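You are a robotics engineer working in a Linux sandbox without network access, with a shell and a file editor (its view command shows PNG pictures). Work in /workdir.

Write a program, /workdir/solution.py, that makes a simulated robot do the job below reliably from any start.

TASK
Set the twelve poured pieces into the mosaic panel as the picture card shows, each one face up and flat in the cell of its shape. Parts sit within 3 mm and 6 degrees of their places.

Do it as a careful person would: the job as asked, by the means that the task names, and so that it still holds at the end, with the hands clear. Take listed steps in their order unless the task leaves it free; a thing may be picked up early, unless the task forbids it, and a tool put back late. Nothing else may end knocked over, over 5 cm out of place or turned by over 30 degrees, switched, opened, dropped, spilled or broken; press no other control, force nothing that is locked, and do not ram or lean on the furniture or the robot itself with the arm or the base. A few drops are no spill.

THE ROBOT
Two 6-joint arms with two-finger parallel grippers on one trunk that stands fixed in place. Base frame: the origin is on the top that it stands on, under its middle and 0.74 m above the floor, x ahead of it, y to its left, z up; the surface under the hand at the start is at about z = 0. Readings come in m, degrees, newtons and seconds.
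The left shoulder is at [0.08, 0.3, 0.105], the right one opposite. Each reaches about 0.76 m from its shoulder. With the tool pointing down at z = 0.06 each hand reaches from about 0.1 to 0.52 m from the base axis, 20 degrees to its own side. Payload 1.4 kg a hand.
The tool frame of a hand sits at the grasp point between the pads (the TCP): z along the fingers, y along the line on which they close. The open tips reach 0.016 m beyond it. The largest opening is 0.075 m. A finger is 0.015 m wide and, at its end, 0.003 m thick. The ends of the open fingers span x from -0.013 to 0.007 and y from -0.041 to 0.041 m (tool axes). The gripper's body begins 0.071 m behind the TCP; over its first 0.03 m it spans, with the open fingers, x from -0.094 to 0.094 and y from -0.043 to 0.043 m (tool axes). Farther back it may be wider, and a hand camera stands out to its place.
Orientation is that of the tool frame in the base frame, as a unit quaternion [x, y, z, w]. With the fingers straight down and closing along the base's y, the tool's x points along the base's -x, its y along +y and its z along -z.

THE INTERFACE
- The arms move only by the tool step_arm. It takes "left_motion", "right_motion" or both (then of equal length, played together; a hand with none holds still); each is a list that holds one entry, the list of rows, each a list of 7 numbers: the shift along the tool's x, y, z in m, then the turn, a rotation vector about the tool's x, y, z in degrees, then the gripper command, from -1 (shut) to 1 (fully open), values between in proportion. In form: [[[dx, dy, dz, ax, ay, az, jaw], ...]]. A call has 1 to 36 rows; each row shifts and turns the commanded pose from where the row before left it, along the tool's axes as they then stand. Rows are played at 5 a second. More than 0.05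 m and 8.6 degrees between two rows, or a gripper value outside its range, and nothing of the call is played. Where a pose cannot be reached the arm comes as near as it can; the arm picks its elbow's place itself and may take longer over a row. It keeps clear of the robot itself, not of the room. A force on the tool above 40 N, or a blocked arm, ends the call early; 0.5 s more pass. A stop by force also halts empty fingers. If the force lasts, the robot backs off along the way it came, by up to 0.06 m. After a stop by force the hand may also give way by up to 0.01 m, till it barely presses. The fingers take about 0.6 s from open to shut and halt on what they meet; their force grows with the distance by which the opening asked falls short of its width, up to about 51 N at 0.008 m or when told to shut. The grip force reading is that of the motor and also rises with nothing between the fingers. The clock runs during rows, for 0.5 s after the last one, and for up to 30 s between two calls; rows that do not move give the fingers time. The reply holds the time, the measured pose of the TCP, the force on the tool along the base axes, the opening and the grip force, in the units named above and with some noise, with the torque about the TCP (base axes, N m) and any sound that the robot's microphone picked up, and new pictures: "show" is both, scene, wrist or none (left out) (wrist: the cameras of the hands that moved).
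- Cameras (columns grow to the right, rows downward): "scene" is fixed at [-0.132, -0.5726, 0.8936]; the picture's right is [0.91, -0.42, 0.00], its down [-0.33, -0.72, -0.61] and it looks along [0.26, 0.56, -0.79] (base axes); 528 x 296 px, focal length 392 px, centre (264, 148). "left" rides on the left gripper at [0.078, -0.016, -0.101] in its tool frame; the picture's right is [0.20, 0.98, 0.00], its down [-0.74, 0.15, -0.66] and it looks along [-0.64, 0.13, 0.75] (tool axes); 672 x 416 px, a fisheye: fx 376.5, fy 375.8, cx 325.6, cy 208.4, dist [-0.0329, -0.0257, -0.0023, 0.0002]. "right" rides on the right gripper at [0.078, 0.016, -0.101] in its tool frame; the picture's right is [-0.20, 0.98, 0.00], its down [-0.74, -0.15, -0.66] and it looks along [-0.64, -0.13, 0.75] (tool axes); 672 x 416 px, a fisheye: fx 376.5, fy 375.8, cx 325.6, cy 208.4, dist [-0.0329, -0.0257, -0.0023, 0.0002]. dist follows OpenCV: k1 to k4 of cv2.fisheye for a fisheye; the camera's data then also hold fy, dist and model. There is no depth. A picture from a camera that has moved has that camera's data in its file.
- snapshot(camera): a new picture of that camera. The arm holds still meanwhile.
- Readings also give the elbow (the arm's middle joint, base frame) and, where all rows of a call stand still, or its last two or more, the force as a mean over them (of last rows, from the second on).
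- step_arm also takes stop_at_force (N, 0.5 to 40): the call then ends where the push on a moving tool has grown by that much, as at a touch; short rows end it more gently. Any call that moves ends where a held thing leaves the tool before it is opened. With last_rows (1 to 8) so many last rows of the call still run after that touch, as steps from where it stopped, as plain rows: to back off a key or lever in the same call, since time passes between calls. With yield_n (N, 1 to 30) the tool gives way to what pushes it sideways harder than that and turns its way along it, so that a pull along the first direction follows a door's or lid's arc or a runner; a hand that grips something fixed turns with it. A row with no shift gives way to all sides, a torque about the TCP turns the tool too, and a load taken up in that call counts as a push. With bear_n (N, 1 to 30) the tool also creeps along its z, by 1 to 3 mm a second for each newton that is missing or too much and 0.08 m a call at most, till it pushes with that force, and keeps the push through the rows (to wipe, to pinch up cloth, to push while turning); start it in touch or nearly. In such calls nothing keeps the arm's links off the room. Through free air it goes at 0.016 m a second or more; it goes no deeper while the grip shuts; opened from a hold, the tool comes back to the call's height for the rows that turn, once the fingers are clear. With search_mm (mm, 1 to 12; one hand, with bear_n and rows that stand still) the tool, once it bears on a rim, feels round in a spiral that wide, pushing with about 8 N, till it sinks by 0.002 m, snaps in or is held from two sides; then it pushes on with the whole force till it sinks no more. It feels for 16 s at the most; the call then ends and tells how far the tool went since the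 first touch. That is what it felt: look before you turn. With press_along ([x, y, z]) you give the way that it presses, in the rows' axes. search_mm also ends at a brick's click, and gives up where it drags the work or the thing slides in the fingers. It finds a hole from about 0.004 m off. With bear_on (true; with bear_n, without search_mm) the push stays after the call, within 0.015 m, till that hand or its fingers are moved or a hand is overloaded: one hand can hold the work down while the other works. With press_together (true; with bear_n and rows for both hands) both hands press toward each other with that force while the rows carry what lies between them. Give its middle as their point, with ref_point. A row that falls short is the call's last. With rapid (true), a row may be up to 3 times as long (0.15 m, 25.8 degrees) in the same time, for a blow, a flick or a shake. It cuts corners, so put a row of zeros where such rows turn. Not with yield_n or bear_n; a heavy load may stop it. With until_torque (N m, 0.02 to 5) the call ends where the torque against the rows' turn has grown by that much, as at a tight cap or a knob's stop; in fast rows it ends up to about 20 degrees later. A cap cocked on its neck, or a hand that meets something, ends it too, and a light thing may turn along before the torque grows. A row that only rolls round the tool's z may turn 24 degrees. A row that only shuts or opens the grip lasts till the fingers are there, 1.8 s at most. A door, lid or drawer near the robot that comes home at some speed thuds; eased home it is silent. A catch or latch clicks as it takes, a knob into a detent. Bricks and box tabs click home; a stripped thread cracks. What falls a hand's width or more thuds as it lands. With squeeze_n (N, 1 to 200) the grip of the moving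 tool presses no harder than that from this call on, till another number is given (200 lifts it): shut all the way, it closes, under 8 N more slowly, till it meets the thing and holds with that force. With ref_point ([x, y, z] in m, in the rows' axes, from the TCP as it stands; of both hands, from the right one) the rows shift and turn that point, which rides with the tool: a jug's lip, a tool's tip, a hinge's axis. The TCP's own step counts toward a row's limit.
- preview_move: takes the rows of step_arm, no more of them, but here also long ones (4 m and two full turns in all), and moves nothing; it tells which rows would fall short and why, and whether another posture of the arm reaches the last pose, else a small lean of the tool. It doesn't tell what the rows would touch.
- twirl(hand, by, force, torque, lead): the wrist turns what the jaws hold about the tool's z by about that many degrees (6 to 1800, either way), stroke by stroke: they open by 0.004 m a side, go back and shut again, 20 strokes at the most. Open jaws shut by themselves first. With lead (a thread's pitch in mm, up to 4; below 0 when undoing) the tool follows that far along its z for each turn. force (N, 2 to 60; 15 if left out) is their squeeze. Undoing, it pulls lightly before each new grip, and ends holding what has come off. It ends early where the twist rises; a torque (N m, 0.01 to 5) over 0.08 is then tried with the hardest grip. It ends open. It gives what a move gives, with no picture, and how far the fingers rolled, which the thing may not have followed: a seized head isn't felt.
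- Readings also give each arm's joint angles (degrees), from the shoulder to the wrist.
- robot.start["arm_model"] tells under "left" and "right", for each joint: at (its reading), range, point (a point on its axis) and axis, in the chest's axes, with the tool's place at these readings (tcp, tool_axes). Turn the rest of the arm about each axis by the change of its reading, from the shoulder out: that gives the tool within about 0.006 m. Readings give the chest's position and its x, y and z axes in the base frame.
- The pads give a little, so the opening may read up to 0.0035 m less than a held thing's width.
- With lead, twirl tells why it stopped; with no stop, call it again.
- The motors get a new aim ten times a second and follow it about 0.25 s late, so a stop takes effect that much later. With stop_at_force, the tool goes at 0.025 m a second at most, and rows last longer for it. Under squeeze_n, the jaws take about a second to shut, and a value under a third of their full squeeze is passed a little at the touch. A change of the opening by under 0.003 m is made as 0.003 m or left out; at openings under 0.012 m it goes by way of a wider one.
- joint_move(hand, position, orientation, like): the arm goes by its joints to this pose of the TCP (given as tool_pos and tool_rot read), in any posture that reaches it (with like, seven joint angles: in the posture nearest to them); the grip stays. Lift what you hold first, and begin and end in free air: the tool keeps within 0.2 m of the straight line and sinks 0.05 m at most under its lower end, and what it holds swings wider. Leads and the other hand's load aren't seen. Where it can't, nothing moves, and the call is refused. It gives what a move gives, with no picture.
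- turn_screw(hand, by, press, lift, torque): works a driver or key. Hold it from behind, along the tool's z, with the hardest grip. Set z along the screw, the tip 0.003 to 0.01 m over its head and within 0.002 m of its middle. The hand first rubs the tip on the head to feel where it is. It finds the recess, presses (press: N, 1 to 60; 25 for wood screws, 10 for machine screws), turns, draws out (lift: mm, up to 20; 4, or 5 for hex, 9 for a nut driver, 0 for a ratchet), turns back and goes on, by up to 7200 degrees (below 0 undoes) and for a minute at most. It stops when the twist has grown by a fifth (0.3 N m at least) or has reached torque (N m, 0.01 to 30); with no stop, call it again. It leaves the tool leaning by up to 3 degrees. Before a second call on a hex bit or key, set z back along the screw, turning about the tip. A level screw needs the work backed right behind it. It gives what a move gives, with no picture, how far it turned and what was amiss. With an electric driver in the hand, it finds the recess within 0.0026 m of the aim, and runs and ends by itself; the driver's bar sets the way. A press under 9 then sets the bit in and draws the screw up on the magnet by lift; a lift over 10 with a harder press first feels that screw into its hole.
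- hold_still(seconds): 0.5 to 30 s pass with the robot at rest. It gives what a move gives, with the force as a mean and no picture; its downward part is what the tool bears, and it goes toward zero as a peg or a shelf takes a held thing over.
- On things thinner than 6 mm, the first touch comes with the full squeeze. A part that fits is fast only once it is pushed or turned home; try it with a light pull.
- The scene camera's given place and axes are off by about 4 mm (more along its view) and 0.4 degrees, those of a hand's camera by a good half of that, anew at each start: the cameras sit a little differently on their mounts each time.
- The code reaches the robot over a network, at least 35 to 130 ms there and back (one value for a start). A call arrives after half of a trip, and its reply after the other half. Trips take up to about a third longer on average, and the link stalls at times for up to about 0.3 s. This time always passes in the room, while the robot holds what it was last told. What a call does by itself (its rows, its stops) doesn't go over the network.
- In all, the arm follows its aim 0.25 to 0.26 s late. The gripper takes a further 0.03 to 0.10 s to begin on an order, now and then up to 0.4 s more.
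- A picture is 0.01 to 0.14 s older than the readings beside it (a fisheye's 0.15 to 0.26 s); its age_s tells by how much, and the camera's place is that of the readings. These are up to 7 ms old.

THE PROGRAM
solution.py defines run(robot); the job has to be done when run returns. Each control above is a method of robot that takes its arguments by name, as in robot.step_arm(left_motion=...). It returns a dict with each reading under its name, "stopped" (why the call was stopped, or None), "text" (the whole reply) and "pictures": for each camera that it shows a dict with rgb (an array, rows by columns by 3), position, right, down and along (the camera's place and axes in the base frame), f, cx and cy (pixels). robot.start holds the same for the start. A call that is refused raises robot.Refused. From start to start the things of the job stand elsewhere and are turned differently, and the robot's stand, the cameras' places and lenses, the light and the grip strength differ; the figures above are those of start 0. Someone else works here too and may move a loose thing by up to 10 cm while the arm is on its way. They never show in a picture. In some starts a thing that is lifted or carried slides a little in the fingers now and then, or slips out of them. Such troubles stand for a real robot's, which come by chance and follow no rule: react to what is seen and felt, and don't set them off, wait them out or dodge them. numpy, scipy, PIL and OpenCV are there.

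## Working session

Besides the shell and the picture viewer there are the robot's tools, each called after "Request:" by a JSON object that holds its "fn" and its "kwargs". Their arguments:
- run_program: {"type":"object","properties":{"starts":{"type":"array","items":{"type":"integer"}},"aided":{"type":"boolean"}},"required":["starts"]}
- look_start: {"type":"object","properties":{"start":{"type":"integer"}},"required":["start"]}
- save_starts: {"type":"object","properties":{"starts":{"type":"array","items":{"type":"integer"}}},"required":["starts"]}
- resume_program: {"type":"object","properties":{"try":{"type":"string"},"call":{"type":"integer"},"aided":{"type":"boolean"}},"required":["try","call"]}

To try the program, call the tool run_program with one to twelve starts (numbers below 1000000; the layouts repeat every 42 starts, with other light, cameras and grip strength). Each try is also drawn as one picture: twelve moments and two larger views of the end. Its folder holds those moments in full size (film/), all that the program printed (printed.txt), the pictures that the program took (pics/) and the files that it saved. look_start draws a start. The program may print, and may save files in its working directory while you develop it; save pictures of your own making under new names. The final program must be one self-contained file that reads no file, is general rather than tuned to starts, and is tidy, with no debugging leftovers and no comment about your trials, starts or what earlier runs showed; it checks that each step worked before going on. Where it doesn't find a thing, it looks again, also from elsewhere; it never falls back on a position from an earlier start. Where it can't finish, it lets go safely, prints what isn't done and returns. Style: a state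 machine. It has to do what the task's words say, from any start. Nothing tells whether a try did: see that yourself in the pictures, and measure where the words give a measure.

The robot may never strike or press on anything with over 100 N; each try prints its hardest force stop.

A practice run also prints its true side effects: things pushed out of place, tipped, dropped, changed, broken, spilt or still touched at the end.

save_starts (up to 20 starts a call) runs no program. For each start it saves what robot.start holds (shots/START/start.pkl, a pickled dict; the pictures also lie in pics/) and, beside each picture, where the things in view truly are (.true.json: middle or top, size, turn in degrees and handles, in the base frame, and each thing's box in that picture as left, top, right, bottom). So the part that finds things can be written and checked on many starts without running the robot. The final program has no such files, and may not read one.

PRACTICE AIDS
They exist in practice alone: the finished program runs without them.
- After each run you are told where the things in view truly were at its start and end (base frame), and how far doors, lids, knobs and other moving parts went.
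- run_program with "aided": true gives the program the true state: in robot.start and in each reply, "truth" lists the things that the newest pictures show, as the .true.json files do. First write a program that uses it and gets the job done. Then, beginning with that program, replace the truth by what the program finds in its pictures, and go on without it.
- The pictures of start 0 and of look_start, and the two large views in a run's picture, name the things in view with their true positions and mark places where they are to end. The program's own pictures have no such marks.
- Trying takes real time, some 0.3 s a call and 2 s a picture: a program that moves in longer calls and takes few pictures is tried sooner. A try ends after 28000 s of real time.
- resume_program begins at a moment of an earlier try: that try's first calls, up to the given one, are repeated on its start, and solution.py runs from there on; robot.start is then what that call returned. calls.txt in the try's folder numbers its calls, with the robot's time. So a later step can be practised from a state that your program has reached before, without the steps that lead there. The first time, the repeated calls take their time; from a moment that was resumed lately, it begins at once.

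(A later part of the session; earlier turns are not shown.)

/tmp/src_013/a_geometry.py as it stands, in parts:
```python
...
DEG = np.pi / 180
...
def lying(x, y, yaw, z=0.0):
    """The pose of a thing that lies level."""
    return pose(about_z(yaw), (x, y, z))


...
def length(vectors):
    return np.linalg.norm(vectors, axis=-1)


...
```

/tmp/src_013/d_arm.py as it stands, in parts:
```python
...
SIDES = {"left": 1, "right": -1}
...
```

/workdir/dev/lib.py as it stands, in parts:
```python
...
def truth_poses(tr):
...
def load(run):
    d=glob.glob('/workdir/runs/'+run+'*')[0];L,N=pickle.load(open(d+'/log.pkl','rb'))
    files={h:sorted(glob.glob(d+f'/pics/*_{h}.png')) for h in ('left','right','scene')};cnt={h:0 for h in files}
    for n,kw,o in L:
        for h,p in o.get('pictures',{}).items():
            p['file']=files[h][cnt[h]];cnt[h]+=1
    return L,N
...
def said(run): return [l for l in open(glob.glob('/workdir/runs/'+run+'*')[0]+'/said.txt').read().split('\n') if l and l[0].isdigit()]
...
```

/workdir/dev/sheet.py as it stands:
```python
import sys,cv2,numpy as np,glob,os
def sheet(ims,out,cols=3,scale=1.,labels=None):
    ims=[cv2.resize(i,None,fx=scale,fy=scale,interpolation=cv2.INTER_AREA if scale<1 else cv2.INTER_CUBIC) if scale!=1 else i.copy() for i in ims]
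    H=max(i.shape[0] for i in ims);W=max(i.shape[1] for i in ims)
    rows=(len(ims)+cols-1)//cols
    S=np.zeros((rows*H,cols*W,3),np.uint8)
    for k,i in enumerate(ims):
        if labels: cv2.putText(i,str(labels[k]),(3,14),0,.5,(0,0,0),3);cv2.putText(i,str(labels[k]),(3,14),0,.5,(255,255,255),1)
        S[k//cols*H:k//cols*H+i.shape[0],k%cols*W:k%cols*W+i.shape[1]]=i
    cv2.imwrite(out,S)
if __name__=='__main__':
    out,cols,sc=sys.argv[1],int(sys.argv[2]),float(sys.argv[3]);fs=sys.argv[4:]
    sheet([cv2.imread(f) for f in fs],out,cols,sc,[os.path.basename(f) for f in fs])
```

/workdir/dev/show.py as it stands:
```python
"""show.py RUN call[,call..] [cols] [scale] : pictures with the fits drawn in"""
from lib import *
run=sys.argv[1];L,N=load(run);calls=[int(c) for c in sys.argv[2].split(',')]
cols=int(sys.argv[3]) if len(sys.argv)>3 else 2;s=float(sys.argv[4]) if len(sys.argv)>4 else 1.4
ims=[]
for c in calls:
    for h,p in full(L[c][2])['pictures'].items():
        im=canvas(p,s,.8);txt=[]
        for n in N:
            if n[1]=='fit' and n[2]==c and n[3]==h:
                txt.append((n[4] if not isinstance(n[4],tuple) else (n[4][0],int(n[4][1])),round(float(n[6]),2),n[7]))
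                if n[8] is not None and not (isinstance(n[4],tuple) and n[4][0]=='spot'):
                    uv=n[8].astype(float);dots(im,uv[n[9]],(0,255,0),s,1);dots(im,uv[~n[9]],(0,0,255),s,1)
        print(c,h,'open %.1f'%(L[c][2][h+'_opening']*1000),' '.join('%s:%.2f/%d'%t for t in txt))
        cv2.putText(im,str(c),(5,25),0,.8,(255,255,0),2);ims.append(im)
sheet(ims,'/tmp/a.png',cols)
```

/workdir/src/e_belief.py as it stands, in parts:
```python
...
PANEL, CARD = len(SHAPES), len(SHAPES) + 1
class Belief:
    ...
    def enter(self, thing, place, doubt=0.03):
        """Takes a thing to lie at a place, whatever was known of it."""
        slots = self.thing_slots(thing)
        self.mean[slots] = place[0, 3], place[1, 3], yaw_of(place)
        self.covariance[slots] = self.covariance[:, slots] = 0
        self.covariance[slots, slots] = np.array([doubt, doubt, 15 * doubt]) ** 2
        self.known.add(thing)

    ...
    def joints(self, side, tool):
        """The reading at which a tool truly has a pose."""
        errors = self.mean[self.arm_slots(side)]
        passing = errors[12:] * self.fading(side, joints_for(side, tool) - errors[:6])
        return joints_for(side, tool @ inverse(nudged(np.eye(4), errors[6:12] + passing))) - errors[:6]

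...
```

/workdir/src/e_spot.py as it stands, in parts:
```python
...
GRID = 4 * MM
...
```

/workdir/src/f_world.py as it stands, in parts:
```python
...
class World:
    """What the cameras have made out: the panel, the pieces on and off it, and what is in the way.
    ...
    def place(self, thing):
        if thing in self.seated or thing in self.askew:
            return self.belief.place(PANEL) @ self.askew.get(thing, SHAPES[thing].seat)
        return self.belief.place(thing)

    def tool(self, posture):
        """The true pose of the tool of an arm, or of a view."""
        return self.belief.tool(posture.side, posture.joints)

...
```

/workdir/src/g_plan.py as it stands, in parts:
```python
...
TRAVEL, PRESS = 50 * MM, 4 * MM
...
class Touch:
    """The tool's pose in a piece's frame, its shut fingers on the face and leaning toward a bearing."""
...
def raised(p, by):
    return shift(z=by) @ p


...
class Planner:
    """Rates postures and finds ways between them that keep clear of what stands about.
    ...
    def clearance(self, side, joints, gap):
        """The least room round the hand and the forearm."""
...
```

View /tmp/a.png

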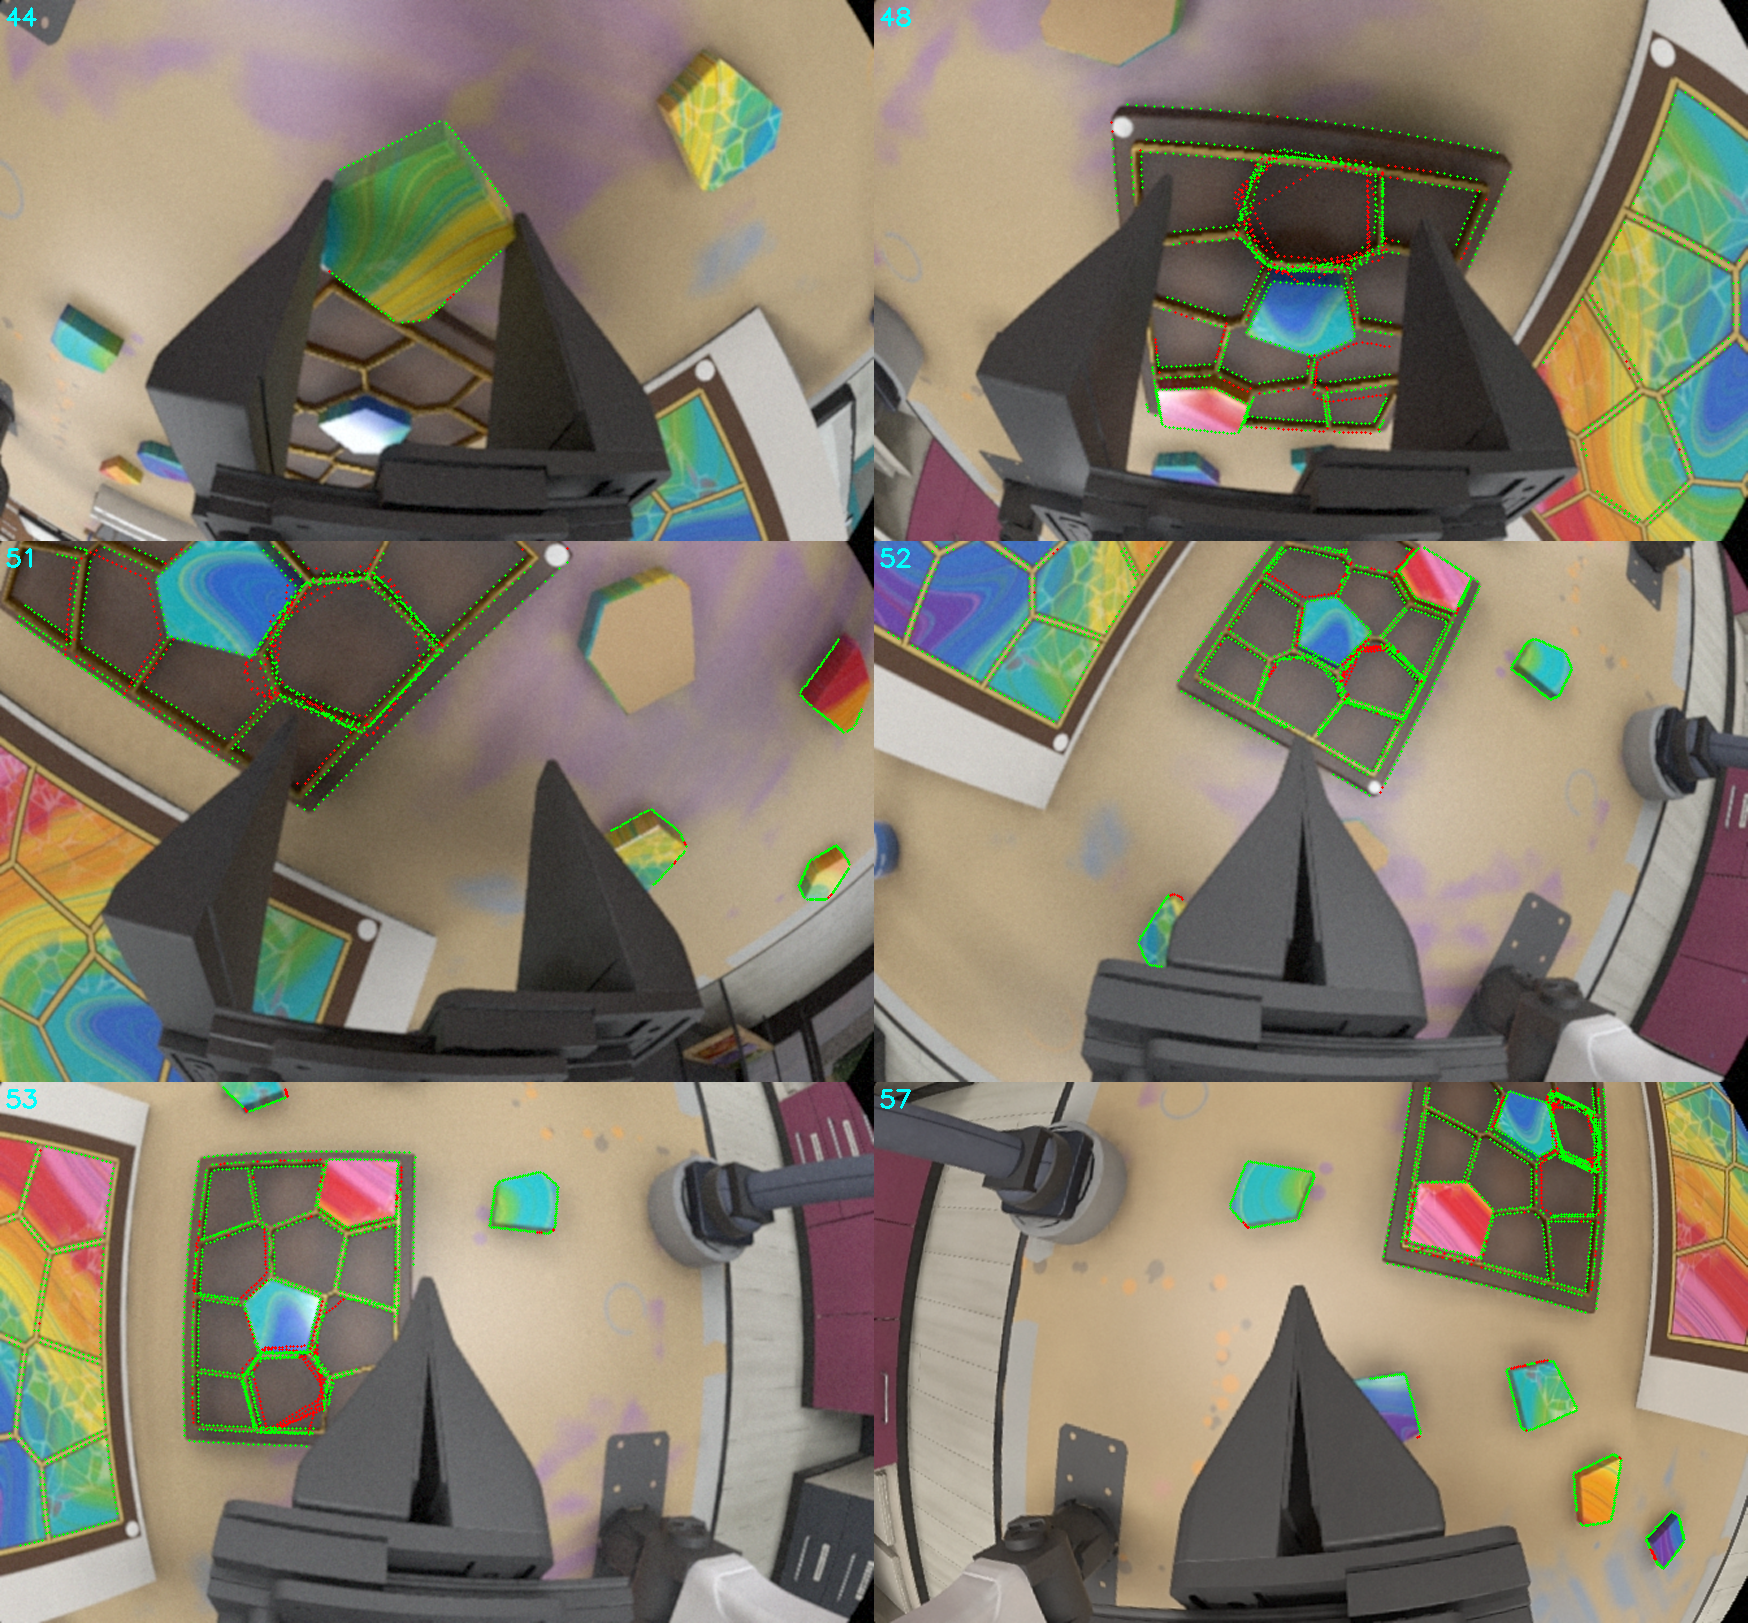

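```bash
cd /workdir/dev; cat > slips.py <<'E'
from lib import *
for d in sorted(sum((glob.glob('/workdir/runs/'+p+'*') for p in sys.argv[1:]),[])):
    if not os.path.exists(d+'/said.txt'): continue
    L,N=pickle.load(open(d+'/log.pkl','rb'));S=[l.split() for l in open(d+'/said.txt') if l[0].isdigit()]
    for w in S:
        if w[1]!='recover' or not w[2].isdigit(): continue
        c,k=int(w[0]),int(w[2]);tr={}
        for i in range(len(L)):
            for t in L[i][2].get('truth',[]):
                if 'piece' in t['name'] and list(truth_poses([t]))[0]==k: tr[i]=t
        f=lambda t:'%s y%d t%d'%(t['centre'],t['yaw'],t['tilt'])
        b=[i for i in tr if i<c];a=[i for i in tr if i>=c];h=[h for h in SIDES if h+'_motion' in L[c][1]][0]
        print(os.path.basename(d),c,k,'|',b[-1],f(tr[b[-1]]),'->',a[0] if a else None,f(tr[a[0]]) if a else '','| rows',len(L[c][1][h+'_motion'][0]),'|',(L[c][2]['stopped'] or '')[:22],'dt %.1f'%(L[c][2]['time_s']-L[c-1][2]['time_s']),'tool',L[c][2][h+'_tool_pos'])
E
python slips.py 013 015; python - <<'E'
import pickle
L,N=pickle.load(open('/workdir/runs/015_start7/log.pkl','rb'))
print(L[45][2]['text'][:900]);print(L[44][2]['left_grip_force'],L[44][2]['left_opening'])
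E
grep -v "near\|error" ../runs/015_start37/said.txt | grep -v " choose\| inspect\| carry\| insert\| held\| reach" | awk '$1>=110' | cut -c1-130
```

```text
013_start3 36 1 | 35 [0.323, 0.196, 0.008] y-91 t0 -> 36 [0.335, 0.198, 0.008] y-103 t0 | rows 9 | stopped in row 9 (left dt 2.6 tool [0.3279, 0.1926, 0.0766]
013_start3 88 7 | 87 [0.139, 0.049, 0.008] y104 t0 -> 88 [0.131, 0.047, 0.008] y115 t0 | rows 9 | stopped in row 8 (left dt 2.2 tool [0.1277, 0.0455, 0.0769]
013_start3 121 11 | 120 [0.489, -0.092, 0.008] y145 t0 -> 121 [0.527, -0.095, 0.008] y162 t0 | rows 9 | stopped in row 9 (righ dt 3.2 tool [0.485, -0.0853, 0.0799]
time_s: 132.5
left_tool_pos: [0.3413, 0.2011, 0.0892]
left_tool_rot: [0.738, 0.674, 0.01, -0.006]
left_ft_force: [0.9, -0.6, 1.0]
left_torque: [0.01, -0.02, -0.02]
left_opening: 0.0
left_grip_force: 42.3
left_joint angles: [28.0, 9.4, 0.0, 102.8, 68.0, 91.4, -67.2]
left_elbow: [0.1161, 0.2697, 0.3651]
right_tool_pos: [0.2255, -0.4158, 0.1663]
right_tool_rot: [0.299, 0.954, 0.0, -0.003]
right_ft_force: [0.5, -0.3, 0.2]
right_torque: [-0.01, 0.03, 0.02]
right_opening: 0.0
right_grip_force: 43.1
right_joint angles: [-34.9, -4.7, 0.0, 99.8, 85.3, 90.1, -0.1]
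right_elbow: [0.0589, -0.299, 0.368]
left joints allow a turn about the tool's z of: [50.0, -200.0]
chest position: [-0.0001, 0.0001, 0.105]
chest axes: [[1.0, 0.0, 0.0], [0.0, 1.0, 0.0], [0.0, 0.0, 1.0]]
stopped in row 8 (left hand): the held thing left the tool; the commanded pose is now the measured one
55.7 0.0547
111 grip 1
117   plan 11 1 Grasp cost 11.0 [0.42 0.1 ]
119 grip 11
120   plan 6 1 Touch cost 16.0 [0.52 0.62]
123 slide 6
126   plan 6 1 Grasp cost 9.0 [0.38 0.14]
128 grip 6
132 lay_down 6
135   plan 6 1 Grasp cost 0.1 None
137 search 6
155   plan 11 1 Grasp cost 4.3 None
158 grip 11
159   plan 11 1 Grasp cost 2.5 None
161 search 11
179   plan 11 1 Grasp cost 4.5 None
182 grip 11
183   plan 11 1 Grasp cost 2.8 None
185 search 11
205   plan 11 1 Grasp cost 4.8 None
208 search 11
226   plan 11 1 Grasp cost 4.8 None
229 check 11
235   plan 11 1 Grasp cost 2.8 None
237 check 11
237 finish 11Traceback (most recent call last):
  File "/workdir/dev/slips.py", line 13, in <module>
    print(os.path.basename(d),c,k,'|',b[-1],f(tr[b[-1]]),'->',a[0] if a else None,f(tr[a[0]]) if a else '','| rows',len(L[c][1][h+'_motion'][0]),'|',(L[c][2]['stopped'] or '')[:22],'dt %.1f'%(L[c][2]['time_s']-L[c-1][2]['time_s']),'tool',L[c][2][h+'_tool_pos'])
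                                                                                                                                                                                                                  ~~~~~~~~~^^^^^^^^^^
KeyError: 'time_s'
```

```bash
cd /workdir/dev; sed -i "s/L\[c\]\[2\]\['time_s'\]-L\[c-1\]\[2\]\['time_s'\]/L[c][2]['time_s']-[l[2]['time_s'] for l in L[:c] if 'time_s' in l[2]][-1]/" slips.py; sed -i "s/h=\[h for h in SIDES if h+'_motion' in L\[c\]\[1\]\]\[0\]/h=([h for h in SIDES if h+'_motion' in L[c][1]]+['left'])[0]/" slips.py; python slips.py 013 015 | cut -c1-200; cat > t.py <<'E'
from lib import *
L,N=load('015_start37')
last={}
for c,(n,kw,o) in enumerate(L):
    for t in o.get('truth',[]):
        if 'piece' in t['name']:
            k=list(truth_poses([t]))[0];s=(t['centre'],t['yaw'],t['tilt'])
            if k in(6,11) and (k not in last or length(np.array(s[0])-last[k][0])>0.0015): print(c,k,s)
            last[k]=s
E
python t.py; awk '$1>=117 && $1<=135' ../runs/015_start37/said.txt | cut -c1-120;  python show.py 015_start37 119,120,123,124,125,133 2 1.3
```

```text
013_start3 36 1 | 35 [0.323, 0.196, 0.008] y-91 t0 -> 36 [0.335, 0.198, 0.008] y-103 t0 | rows 9 | stopped in row 9 (left dt 2.6 tool [0.3279, 0.1926, 0.0766]
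013_start3 88 7 | 87 [0.139, 0.049, 0.008] y104 t0 -> 88 [0.131, 0.047, 0.008] y115 t0 | rows 9 | stopped in row 8 (left dt 2.2 tool [0.1277, 0.0455, 0.0769]
013_start3 121 11 | 120 [0.489, -0.092, 0.008] y145 t0 -> 121 [0.527, -0.095, 0.008] y162 t0 | rows 9 | stopped in row 9 (righ dt 3.2 tool [0.485, -0.0853, 0.0799]
013_start3 171 6 | 170 [0.153, 0.282, 0.008] y-69 t0 -> 171 [0.153, 0.282, 0.008] y-69 t0 | rows 16 | stopped in row 14 (lef dt 14.0 tool [0.1768, 0.2915, 0.068]
015_start12 32 1 | 31 [0.468, 0.218, 0.008] y-93 t0 -> 32 [0.483, 0.219, 0.008] y-92 t0 | rows 9 | stopped in row 8 (left dt 3.1 tool [0.4734, 0.2143, 0.0763]
015_start12 155 10 | 154 [0.155, 0.308, 0.008] y71 t0 -> 155 [0.157, 0.309, 0.008] y67 t0 | rows 9 | stopped in row 7 (left dt 2.3 tool [0.1541, 0.3112, 0.0692]
015_start12 169 10 | 168 [0.263, 0.233, 0.008] y119 t0 -> 169 [0.262, 0.233, 0.059] y119 t1 | rows 9 |  dt 2.6 tool [0.2579, 0.2226, 0.0767]
015_start12 211 11 | 210 [0.189, -0.043, 0.008] y-81 t0 -> 211 [0.2, -0.025, 0.008] y-93 t0 | rows 9 | stopped in row 9 (left dt 3.0 tool [0.1921, -0.0485, 0.0767]
015_start3 98 4 | 97 [0.418, -0.209, 0.059] y137 t1 -> 98 [0.39, -0.191, 0.008] y-160 t0 | rows 26 | stopped in row 4 (righ dt 1.8 tool [0.4139, -0.1532, 0.0847]
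015_start7 45 10 | 44 [0.263, 0.26, 0.058] y-13 t0 -> 45 [0.264, 0.252, 0.008] y167 t180 | rows 18 | stopped in row 8 (left dt 2.0 tool [0.3413, 0.2011, 0.0892]
015_start7 73 2 | 72 [0.254, -0.232, 0.008] y-104 t0 -> 73 [0.241, -0.24, 0.008] y-47 t0 | rows 10 | stopped in row 8 (righ dt 2.4 tool [0.2433, -0.2333, 0.0946]
015_start7 223 7 | 222 [0.258, 0.296, 0.017] y175 t25 -> 223 [0.258, 0.296, 0.086] y176 t24 | rows 10 |  dt 2.9 tool [0.2596, 0.2898, 0.1042]
0 6 ([0.596, 0.619, 0.008], -2.0, 0)
0 11 ([0.619, 0.052, 0.008], 0.0, 0)
122 11 ([0.588, 0.628, 0.05], 60.0, 44)
124 11 ([0.592, 0.629, 0.037], 59.0, 44)
125 6 ([0.526, 0.617, 0.008], -4.0, 0)
125 11 ([0.525, 0.629, 0.037], 58.0, 45)
126 6 ([0.524, 0.616, 0.008], -3.0, 0)
126 11 ([0.523, 0.627, 0.047], 58.0, 45)
128 11 ([0.527, 0.627, 0.024], 57.0, 0)
132 6 ([0.522, 0.614, 0.055], -3.0, 1)
132 11 ([0.527, 0.614, 0.071], 31.0, 1)
133 6 ([0.379, 0.141, 0.054], -39.0, 1)
133 11 ([0.383, 0.139, 0.07], -5.0, 1)
134 6 ([0.378, 0.141, 0.012], -39.0, 1)
134 11 ([0.382, 0.139, 0.028], -4.0, 1)
135 6 ([0.38, 0.141, 0.008], -39.0, 0)
135 11 ([0.384, 0.139, 0.024], -4.0, 0)
117 choose 1
117   plan 11 1 Grasp cost 11.0 [0.42 0.1 ]
118 reach 11
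119 grip 11
120 choose 11
120   plan 6 1 Touch cost 16.0 [0.52 0.62]
121 reach 6
123 slide 6
125 inspect 6
126 choose 6
126   plan 6 1 Grasp cost 9.0 [0.38 0.14]
127 reach 6
128 grip 6
129   error [ 0.87  2.58  1.    0.01 -0.18 -0.23] sunk 1.3
130   error [-1.    0.97 -2.53 -0.25 -0.06 -0.12] sunk -2.7
131   error [-1.6   0.18  0.25  0.04 -0.14  0.19] sunk -0.7
132   held [-1.46 -0.47 -0.67 -0.11  0.11  0.18]
132 lay_down 6
134 inspect 6
135 choose 6
135   plan 6 1 Grasp cost 0.1 None
119 left open 57.8 11:0.97/126
120 left open 57.8 
123 left open 40.9 6:0.89/121
124 left open 40.9 6:0.84/116
133 left open 52.9 held:0.65/110 12:0.80/206 13:0.87/355 ('spot', 11):0.98/47 ('spot', 11):0.94/63
```

View /tmp/a.png

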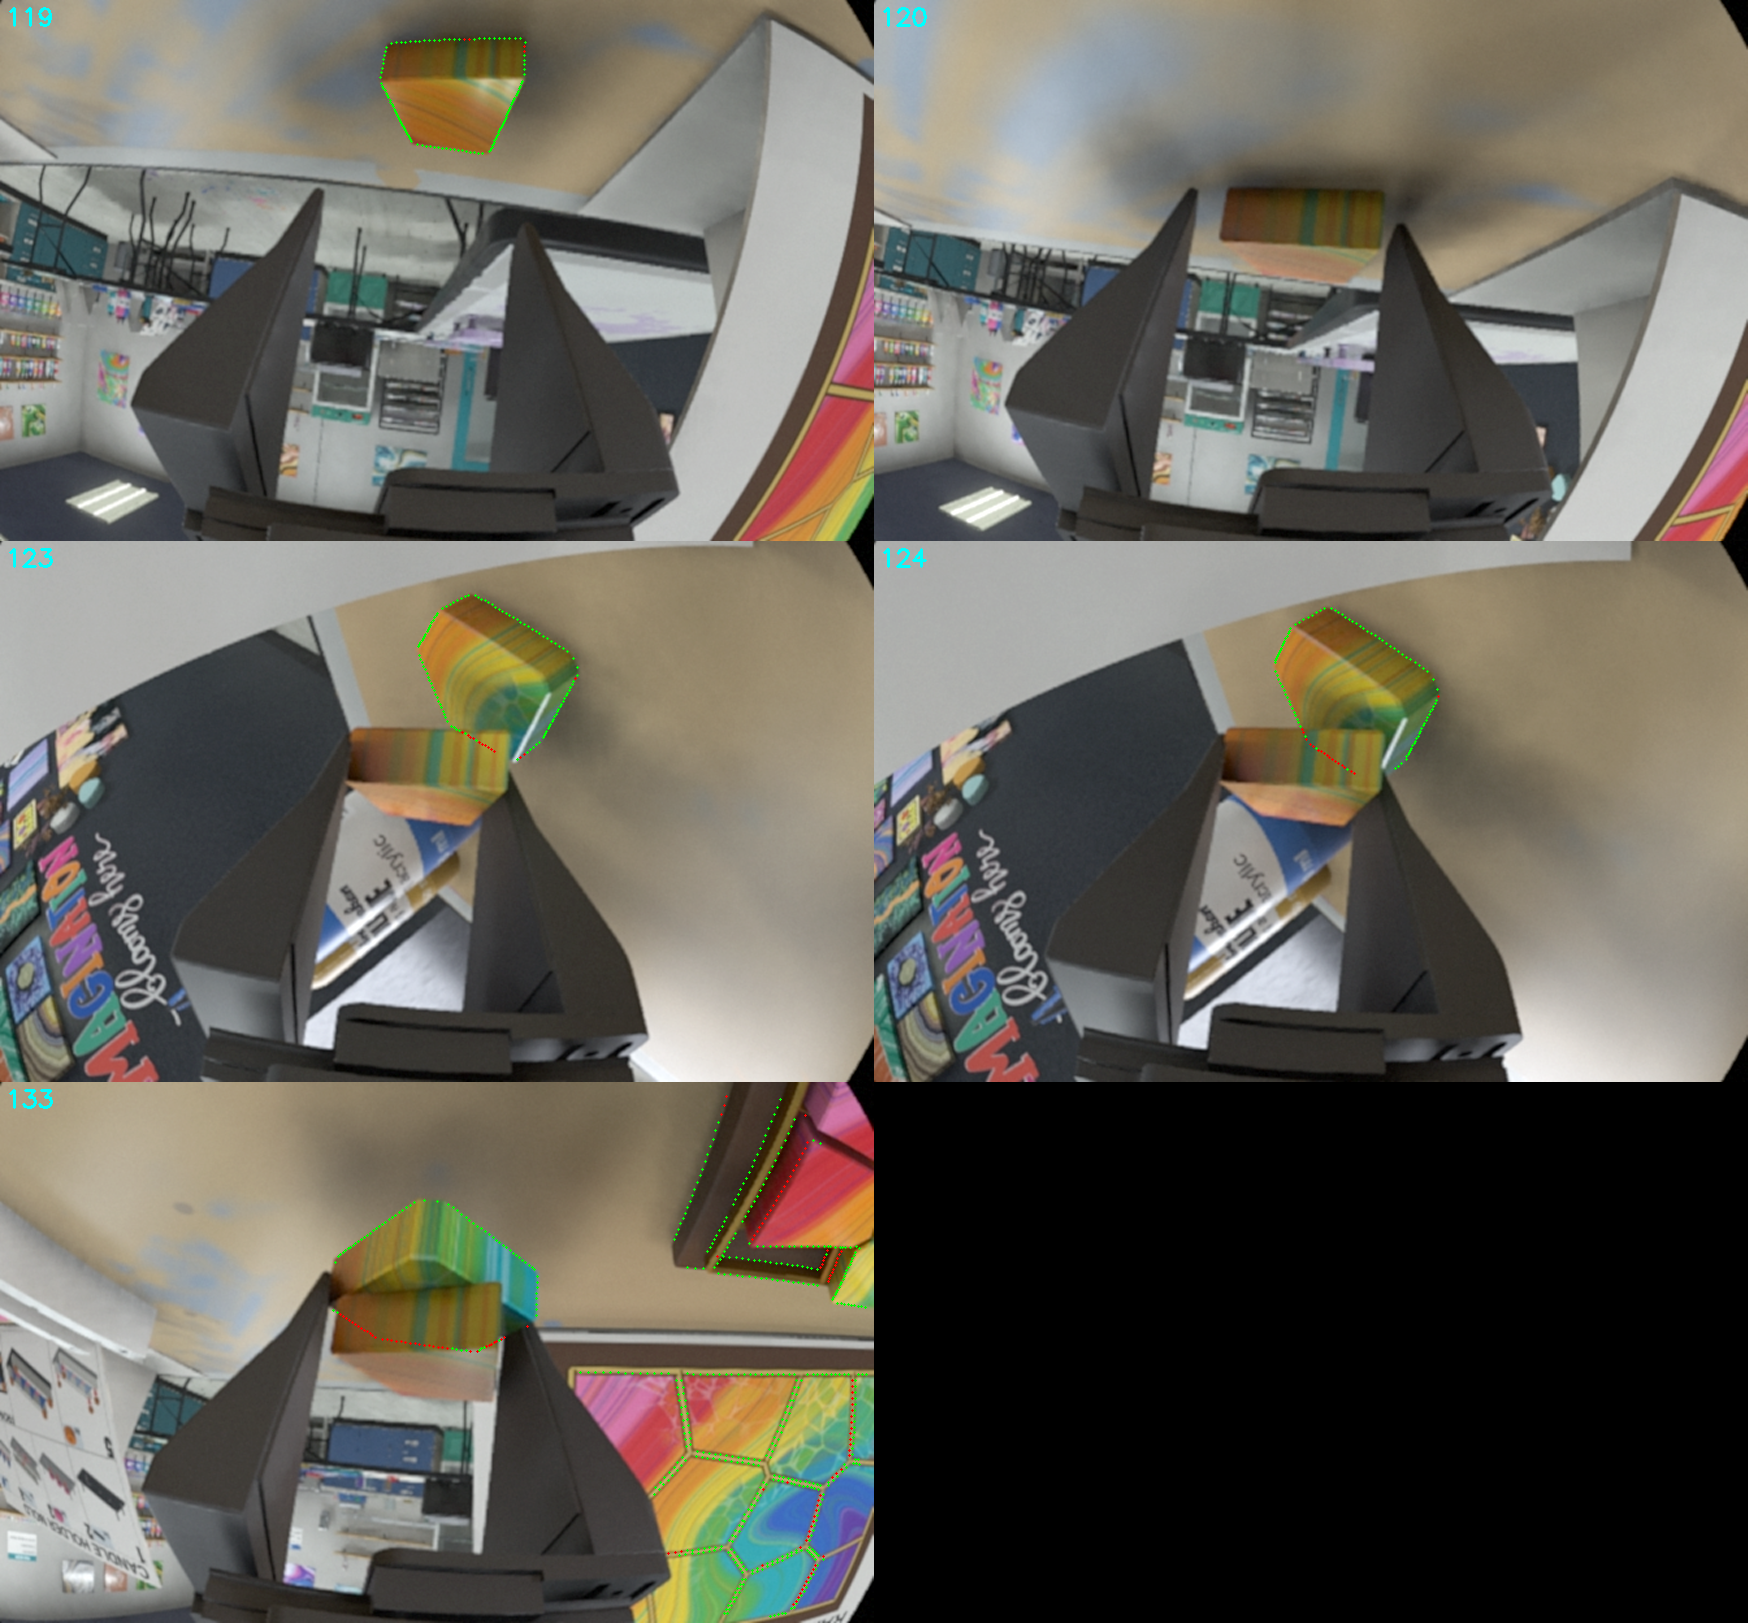

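```bash
cd /workdir/dev; awk '$1>=150 && $1<=182' ../runs/015_start12/said.txt | cut -c1-120; awk '$1>=228' ../runs/015_start37/said.txt | cut -c1-120; cat > t.py <<'E'
from lib import *
L,N=load('015_start37')
for n in N:
    if n[1]=='fit' and n[0]>228 and (n[4]==12 or isinstance(n[4],tuple) and n[4][0]=='seat' and n[4][1]==2): print(n[2],n[4],n[6],n[7])
def world_from(N,c):
    n=[n for n in N if n[1]=='world' and n[0]<=c][-1];w=World();b=w.belief
    b.mean,b.covariance,b.last,b.known,w.seated=n[2].copy(),n[3].astype(float),dict(n[4]),set(n[5]),n[6]
    o=[n for n in N if n[1]=='obstacles'][0];w.bottles=o[3];w.free_room=cv2.distanceTransform(1-o[4],cv2.DIST_L2,3)*np.float32(GRID);return w
L,N=load('015_start39');w=world_from(N,153);w.belief.enter(1,lying(0.67,0.124,-83*DEG));P=Planner(w);print(w.bottles,w.place(CARD)[:2,3])
res=[]
for b in np.arange(0,360,5):
  for lean in (33,40,46,52,58,64):
    for spin in (0,-90,-60,-30,30,60,90,180):
        t=Touch(b*DEG,lean*DEG,spin*DEG);tool=w.place(1)@t.tool
        for side in (1,-1):
            js=[w.belief.joints(side,raised(tool,by)) for by in (0,max(0.02,TRAVEL+0.02-tool[2,3]))];s=min(map(slack,js))
            if s>1*DEG: res.append((round(min(P.clearance(side,j,0) for j in js)*1000,1),round(s/DEG,1),side,int(b),lean,spin))
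print(sorted(res)[::-1][:14])
E
python t.py | sed 's/np.float64//g'
```

```text
150   near [ 0.35 -0.12 10.39  0.21 -0.17  0.1 ] 0.4 10.6
150 inspect 9
151 choose 9
151   plan 10 1 Grasp cost 9.7 [0.26 0.24]
152 reach 10
153 grip 10
154   error [ 1.46 -0.06  0.9   0.5   0.73 -0.  ] sunk 0.2
155   interrupted: stopped in row 7 (left hand): the held thing left the tool; the commanded pose is now the measured on
155 recover 10
155   lost 10 [0.15 0.31 0.05]
158 choose 10
158   plan 10 1 Grasp cost 10.4 [0.26 0.24]
159 reach 10
160 grip 10
161   error [-1.21  0.27  0.18  0.01  0.13  0.23] sunk 0.7
162   held [-0.11  0.47  0.91  0.44 -1.04  0.06]
162 lay_down 10
164 inspect 10
165 choose 10
165   plan 10 1 Grasp cost 0.8 None
166 reach 10
167 grip 10
168   error [ 1.02 -0.03  0.36 -0.02 -0.07  0.04] sunk 0.4
169   held [ 1.68 -2.62  1.17  9.27 -4.74  4.57]
169 carry 10
169   interrupted: the goal is beyond the joints' range
169 recover 10
171 put_back 10
171 lay_down 10
173 inspect 10
174 choose 10
174   plan 10 1 Grasp cost 1.7 None
175 reach 10
176 grip 10
177   error [-0.92  0.04  0.37  0.23 -0.1  -0.33] sunk 0.5
178   held [-0.16 -0.01  0.48  0.75 -0.71  0.14]
178 carry 10
180 insert 10
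181   near [-0.82 -0.76 19.95 -0.28  0.63 -0.05] 1.1 20.3
182   near [ 0.59 -0.53 10.37 -0.04 -0.08  0.  ] 0.8 10.4
228 reach 11
229 choose 11
229 check 11
235 choose 11
235   plan 11 1 Grasp cost 2.8 None
236 reach 11
237 choose 11
237 check 11
237 finish 11
229 12 0.8831683168316832 505
230 12 0.8626373626373627 728
232 12 0.8833333333333333 600
234 12 0.9078341013824884 217
237 12 0.8695652173913043 575
[array([0.64, 0.23]), array([0.67, 0.31])] [ 0.56 -0.13]
[((5.7), (21.9), 1, 60, 52, -30), ((3.6), (14.1), 1, 65, 46, 0), ((2.9), (21.7), 1, 65, 52, -30), ((1.4), (15.3), 1, 55, 46, -30), ((0.7), (14.2), 1, 70, 46, 0), ((0.5), (23.0), 1, 80, 64, 90), ((0.2), (30.4), 1, 85, 58, 60), ((-0.0), (21.7), 1, 55, 52, -30), ((-0.0), (15.4), 1, 60, 46, -30), ((-0.6), (21.2), 1, 70, 52, -30), ((-0.8), (3.3), 1, 65, 40, 0), ((-1.3), (19.8), 1, 85, 64, 90), ((-1.5), (18.2), 1, 85, 58, 90), ((-2.0), (13.8), 1, 75, 46, 0)]
```

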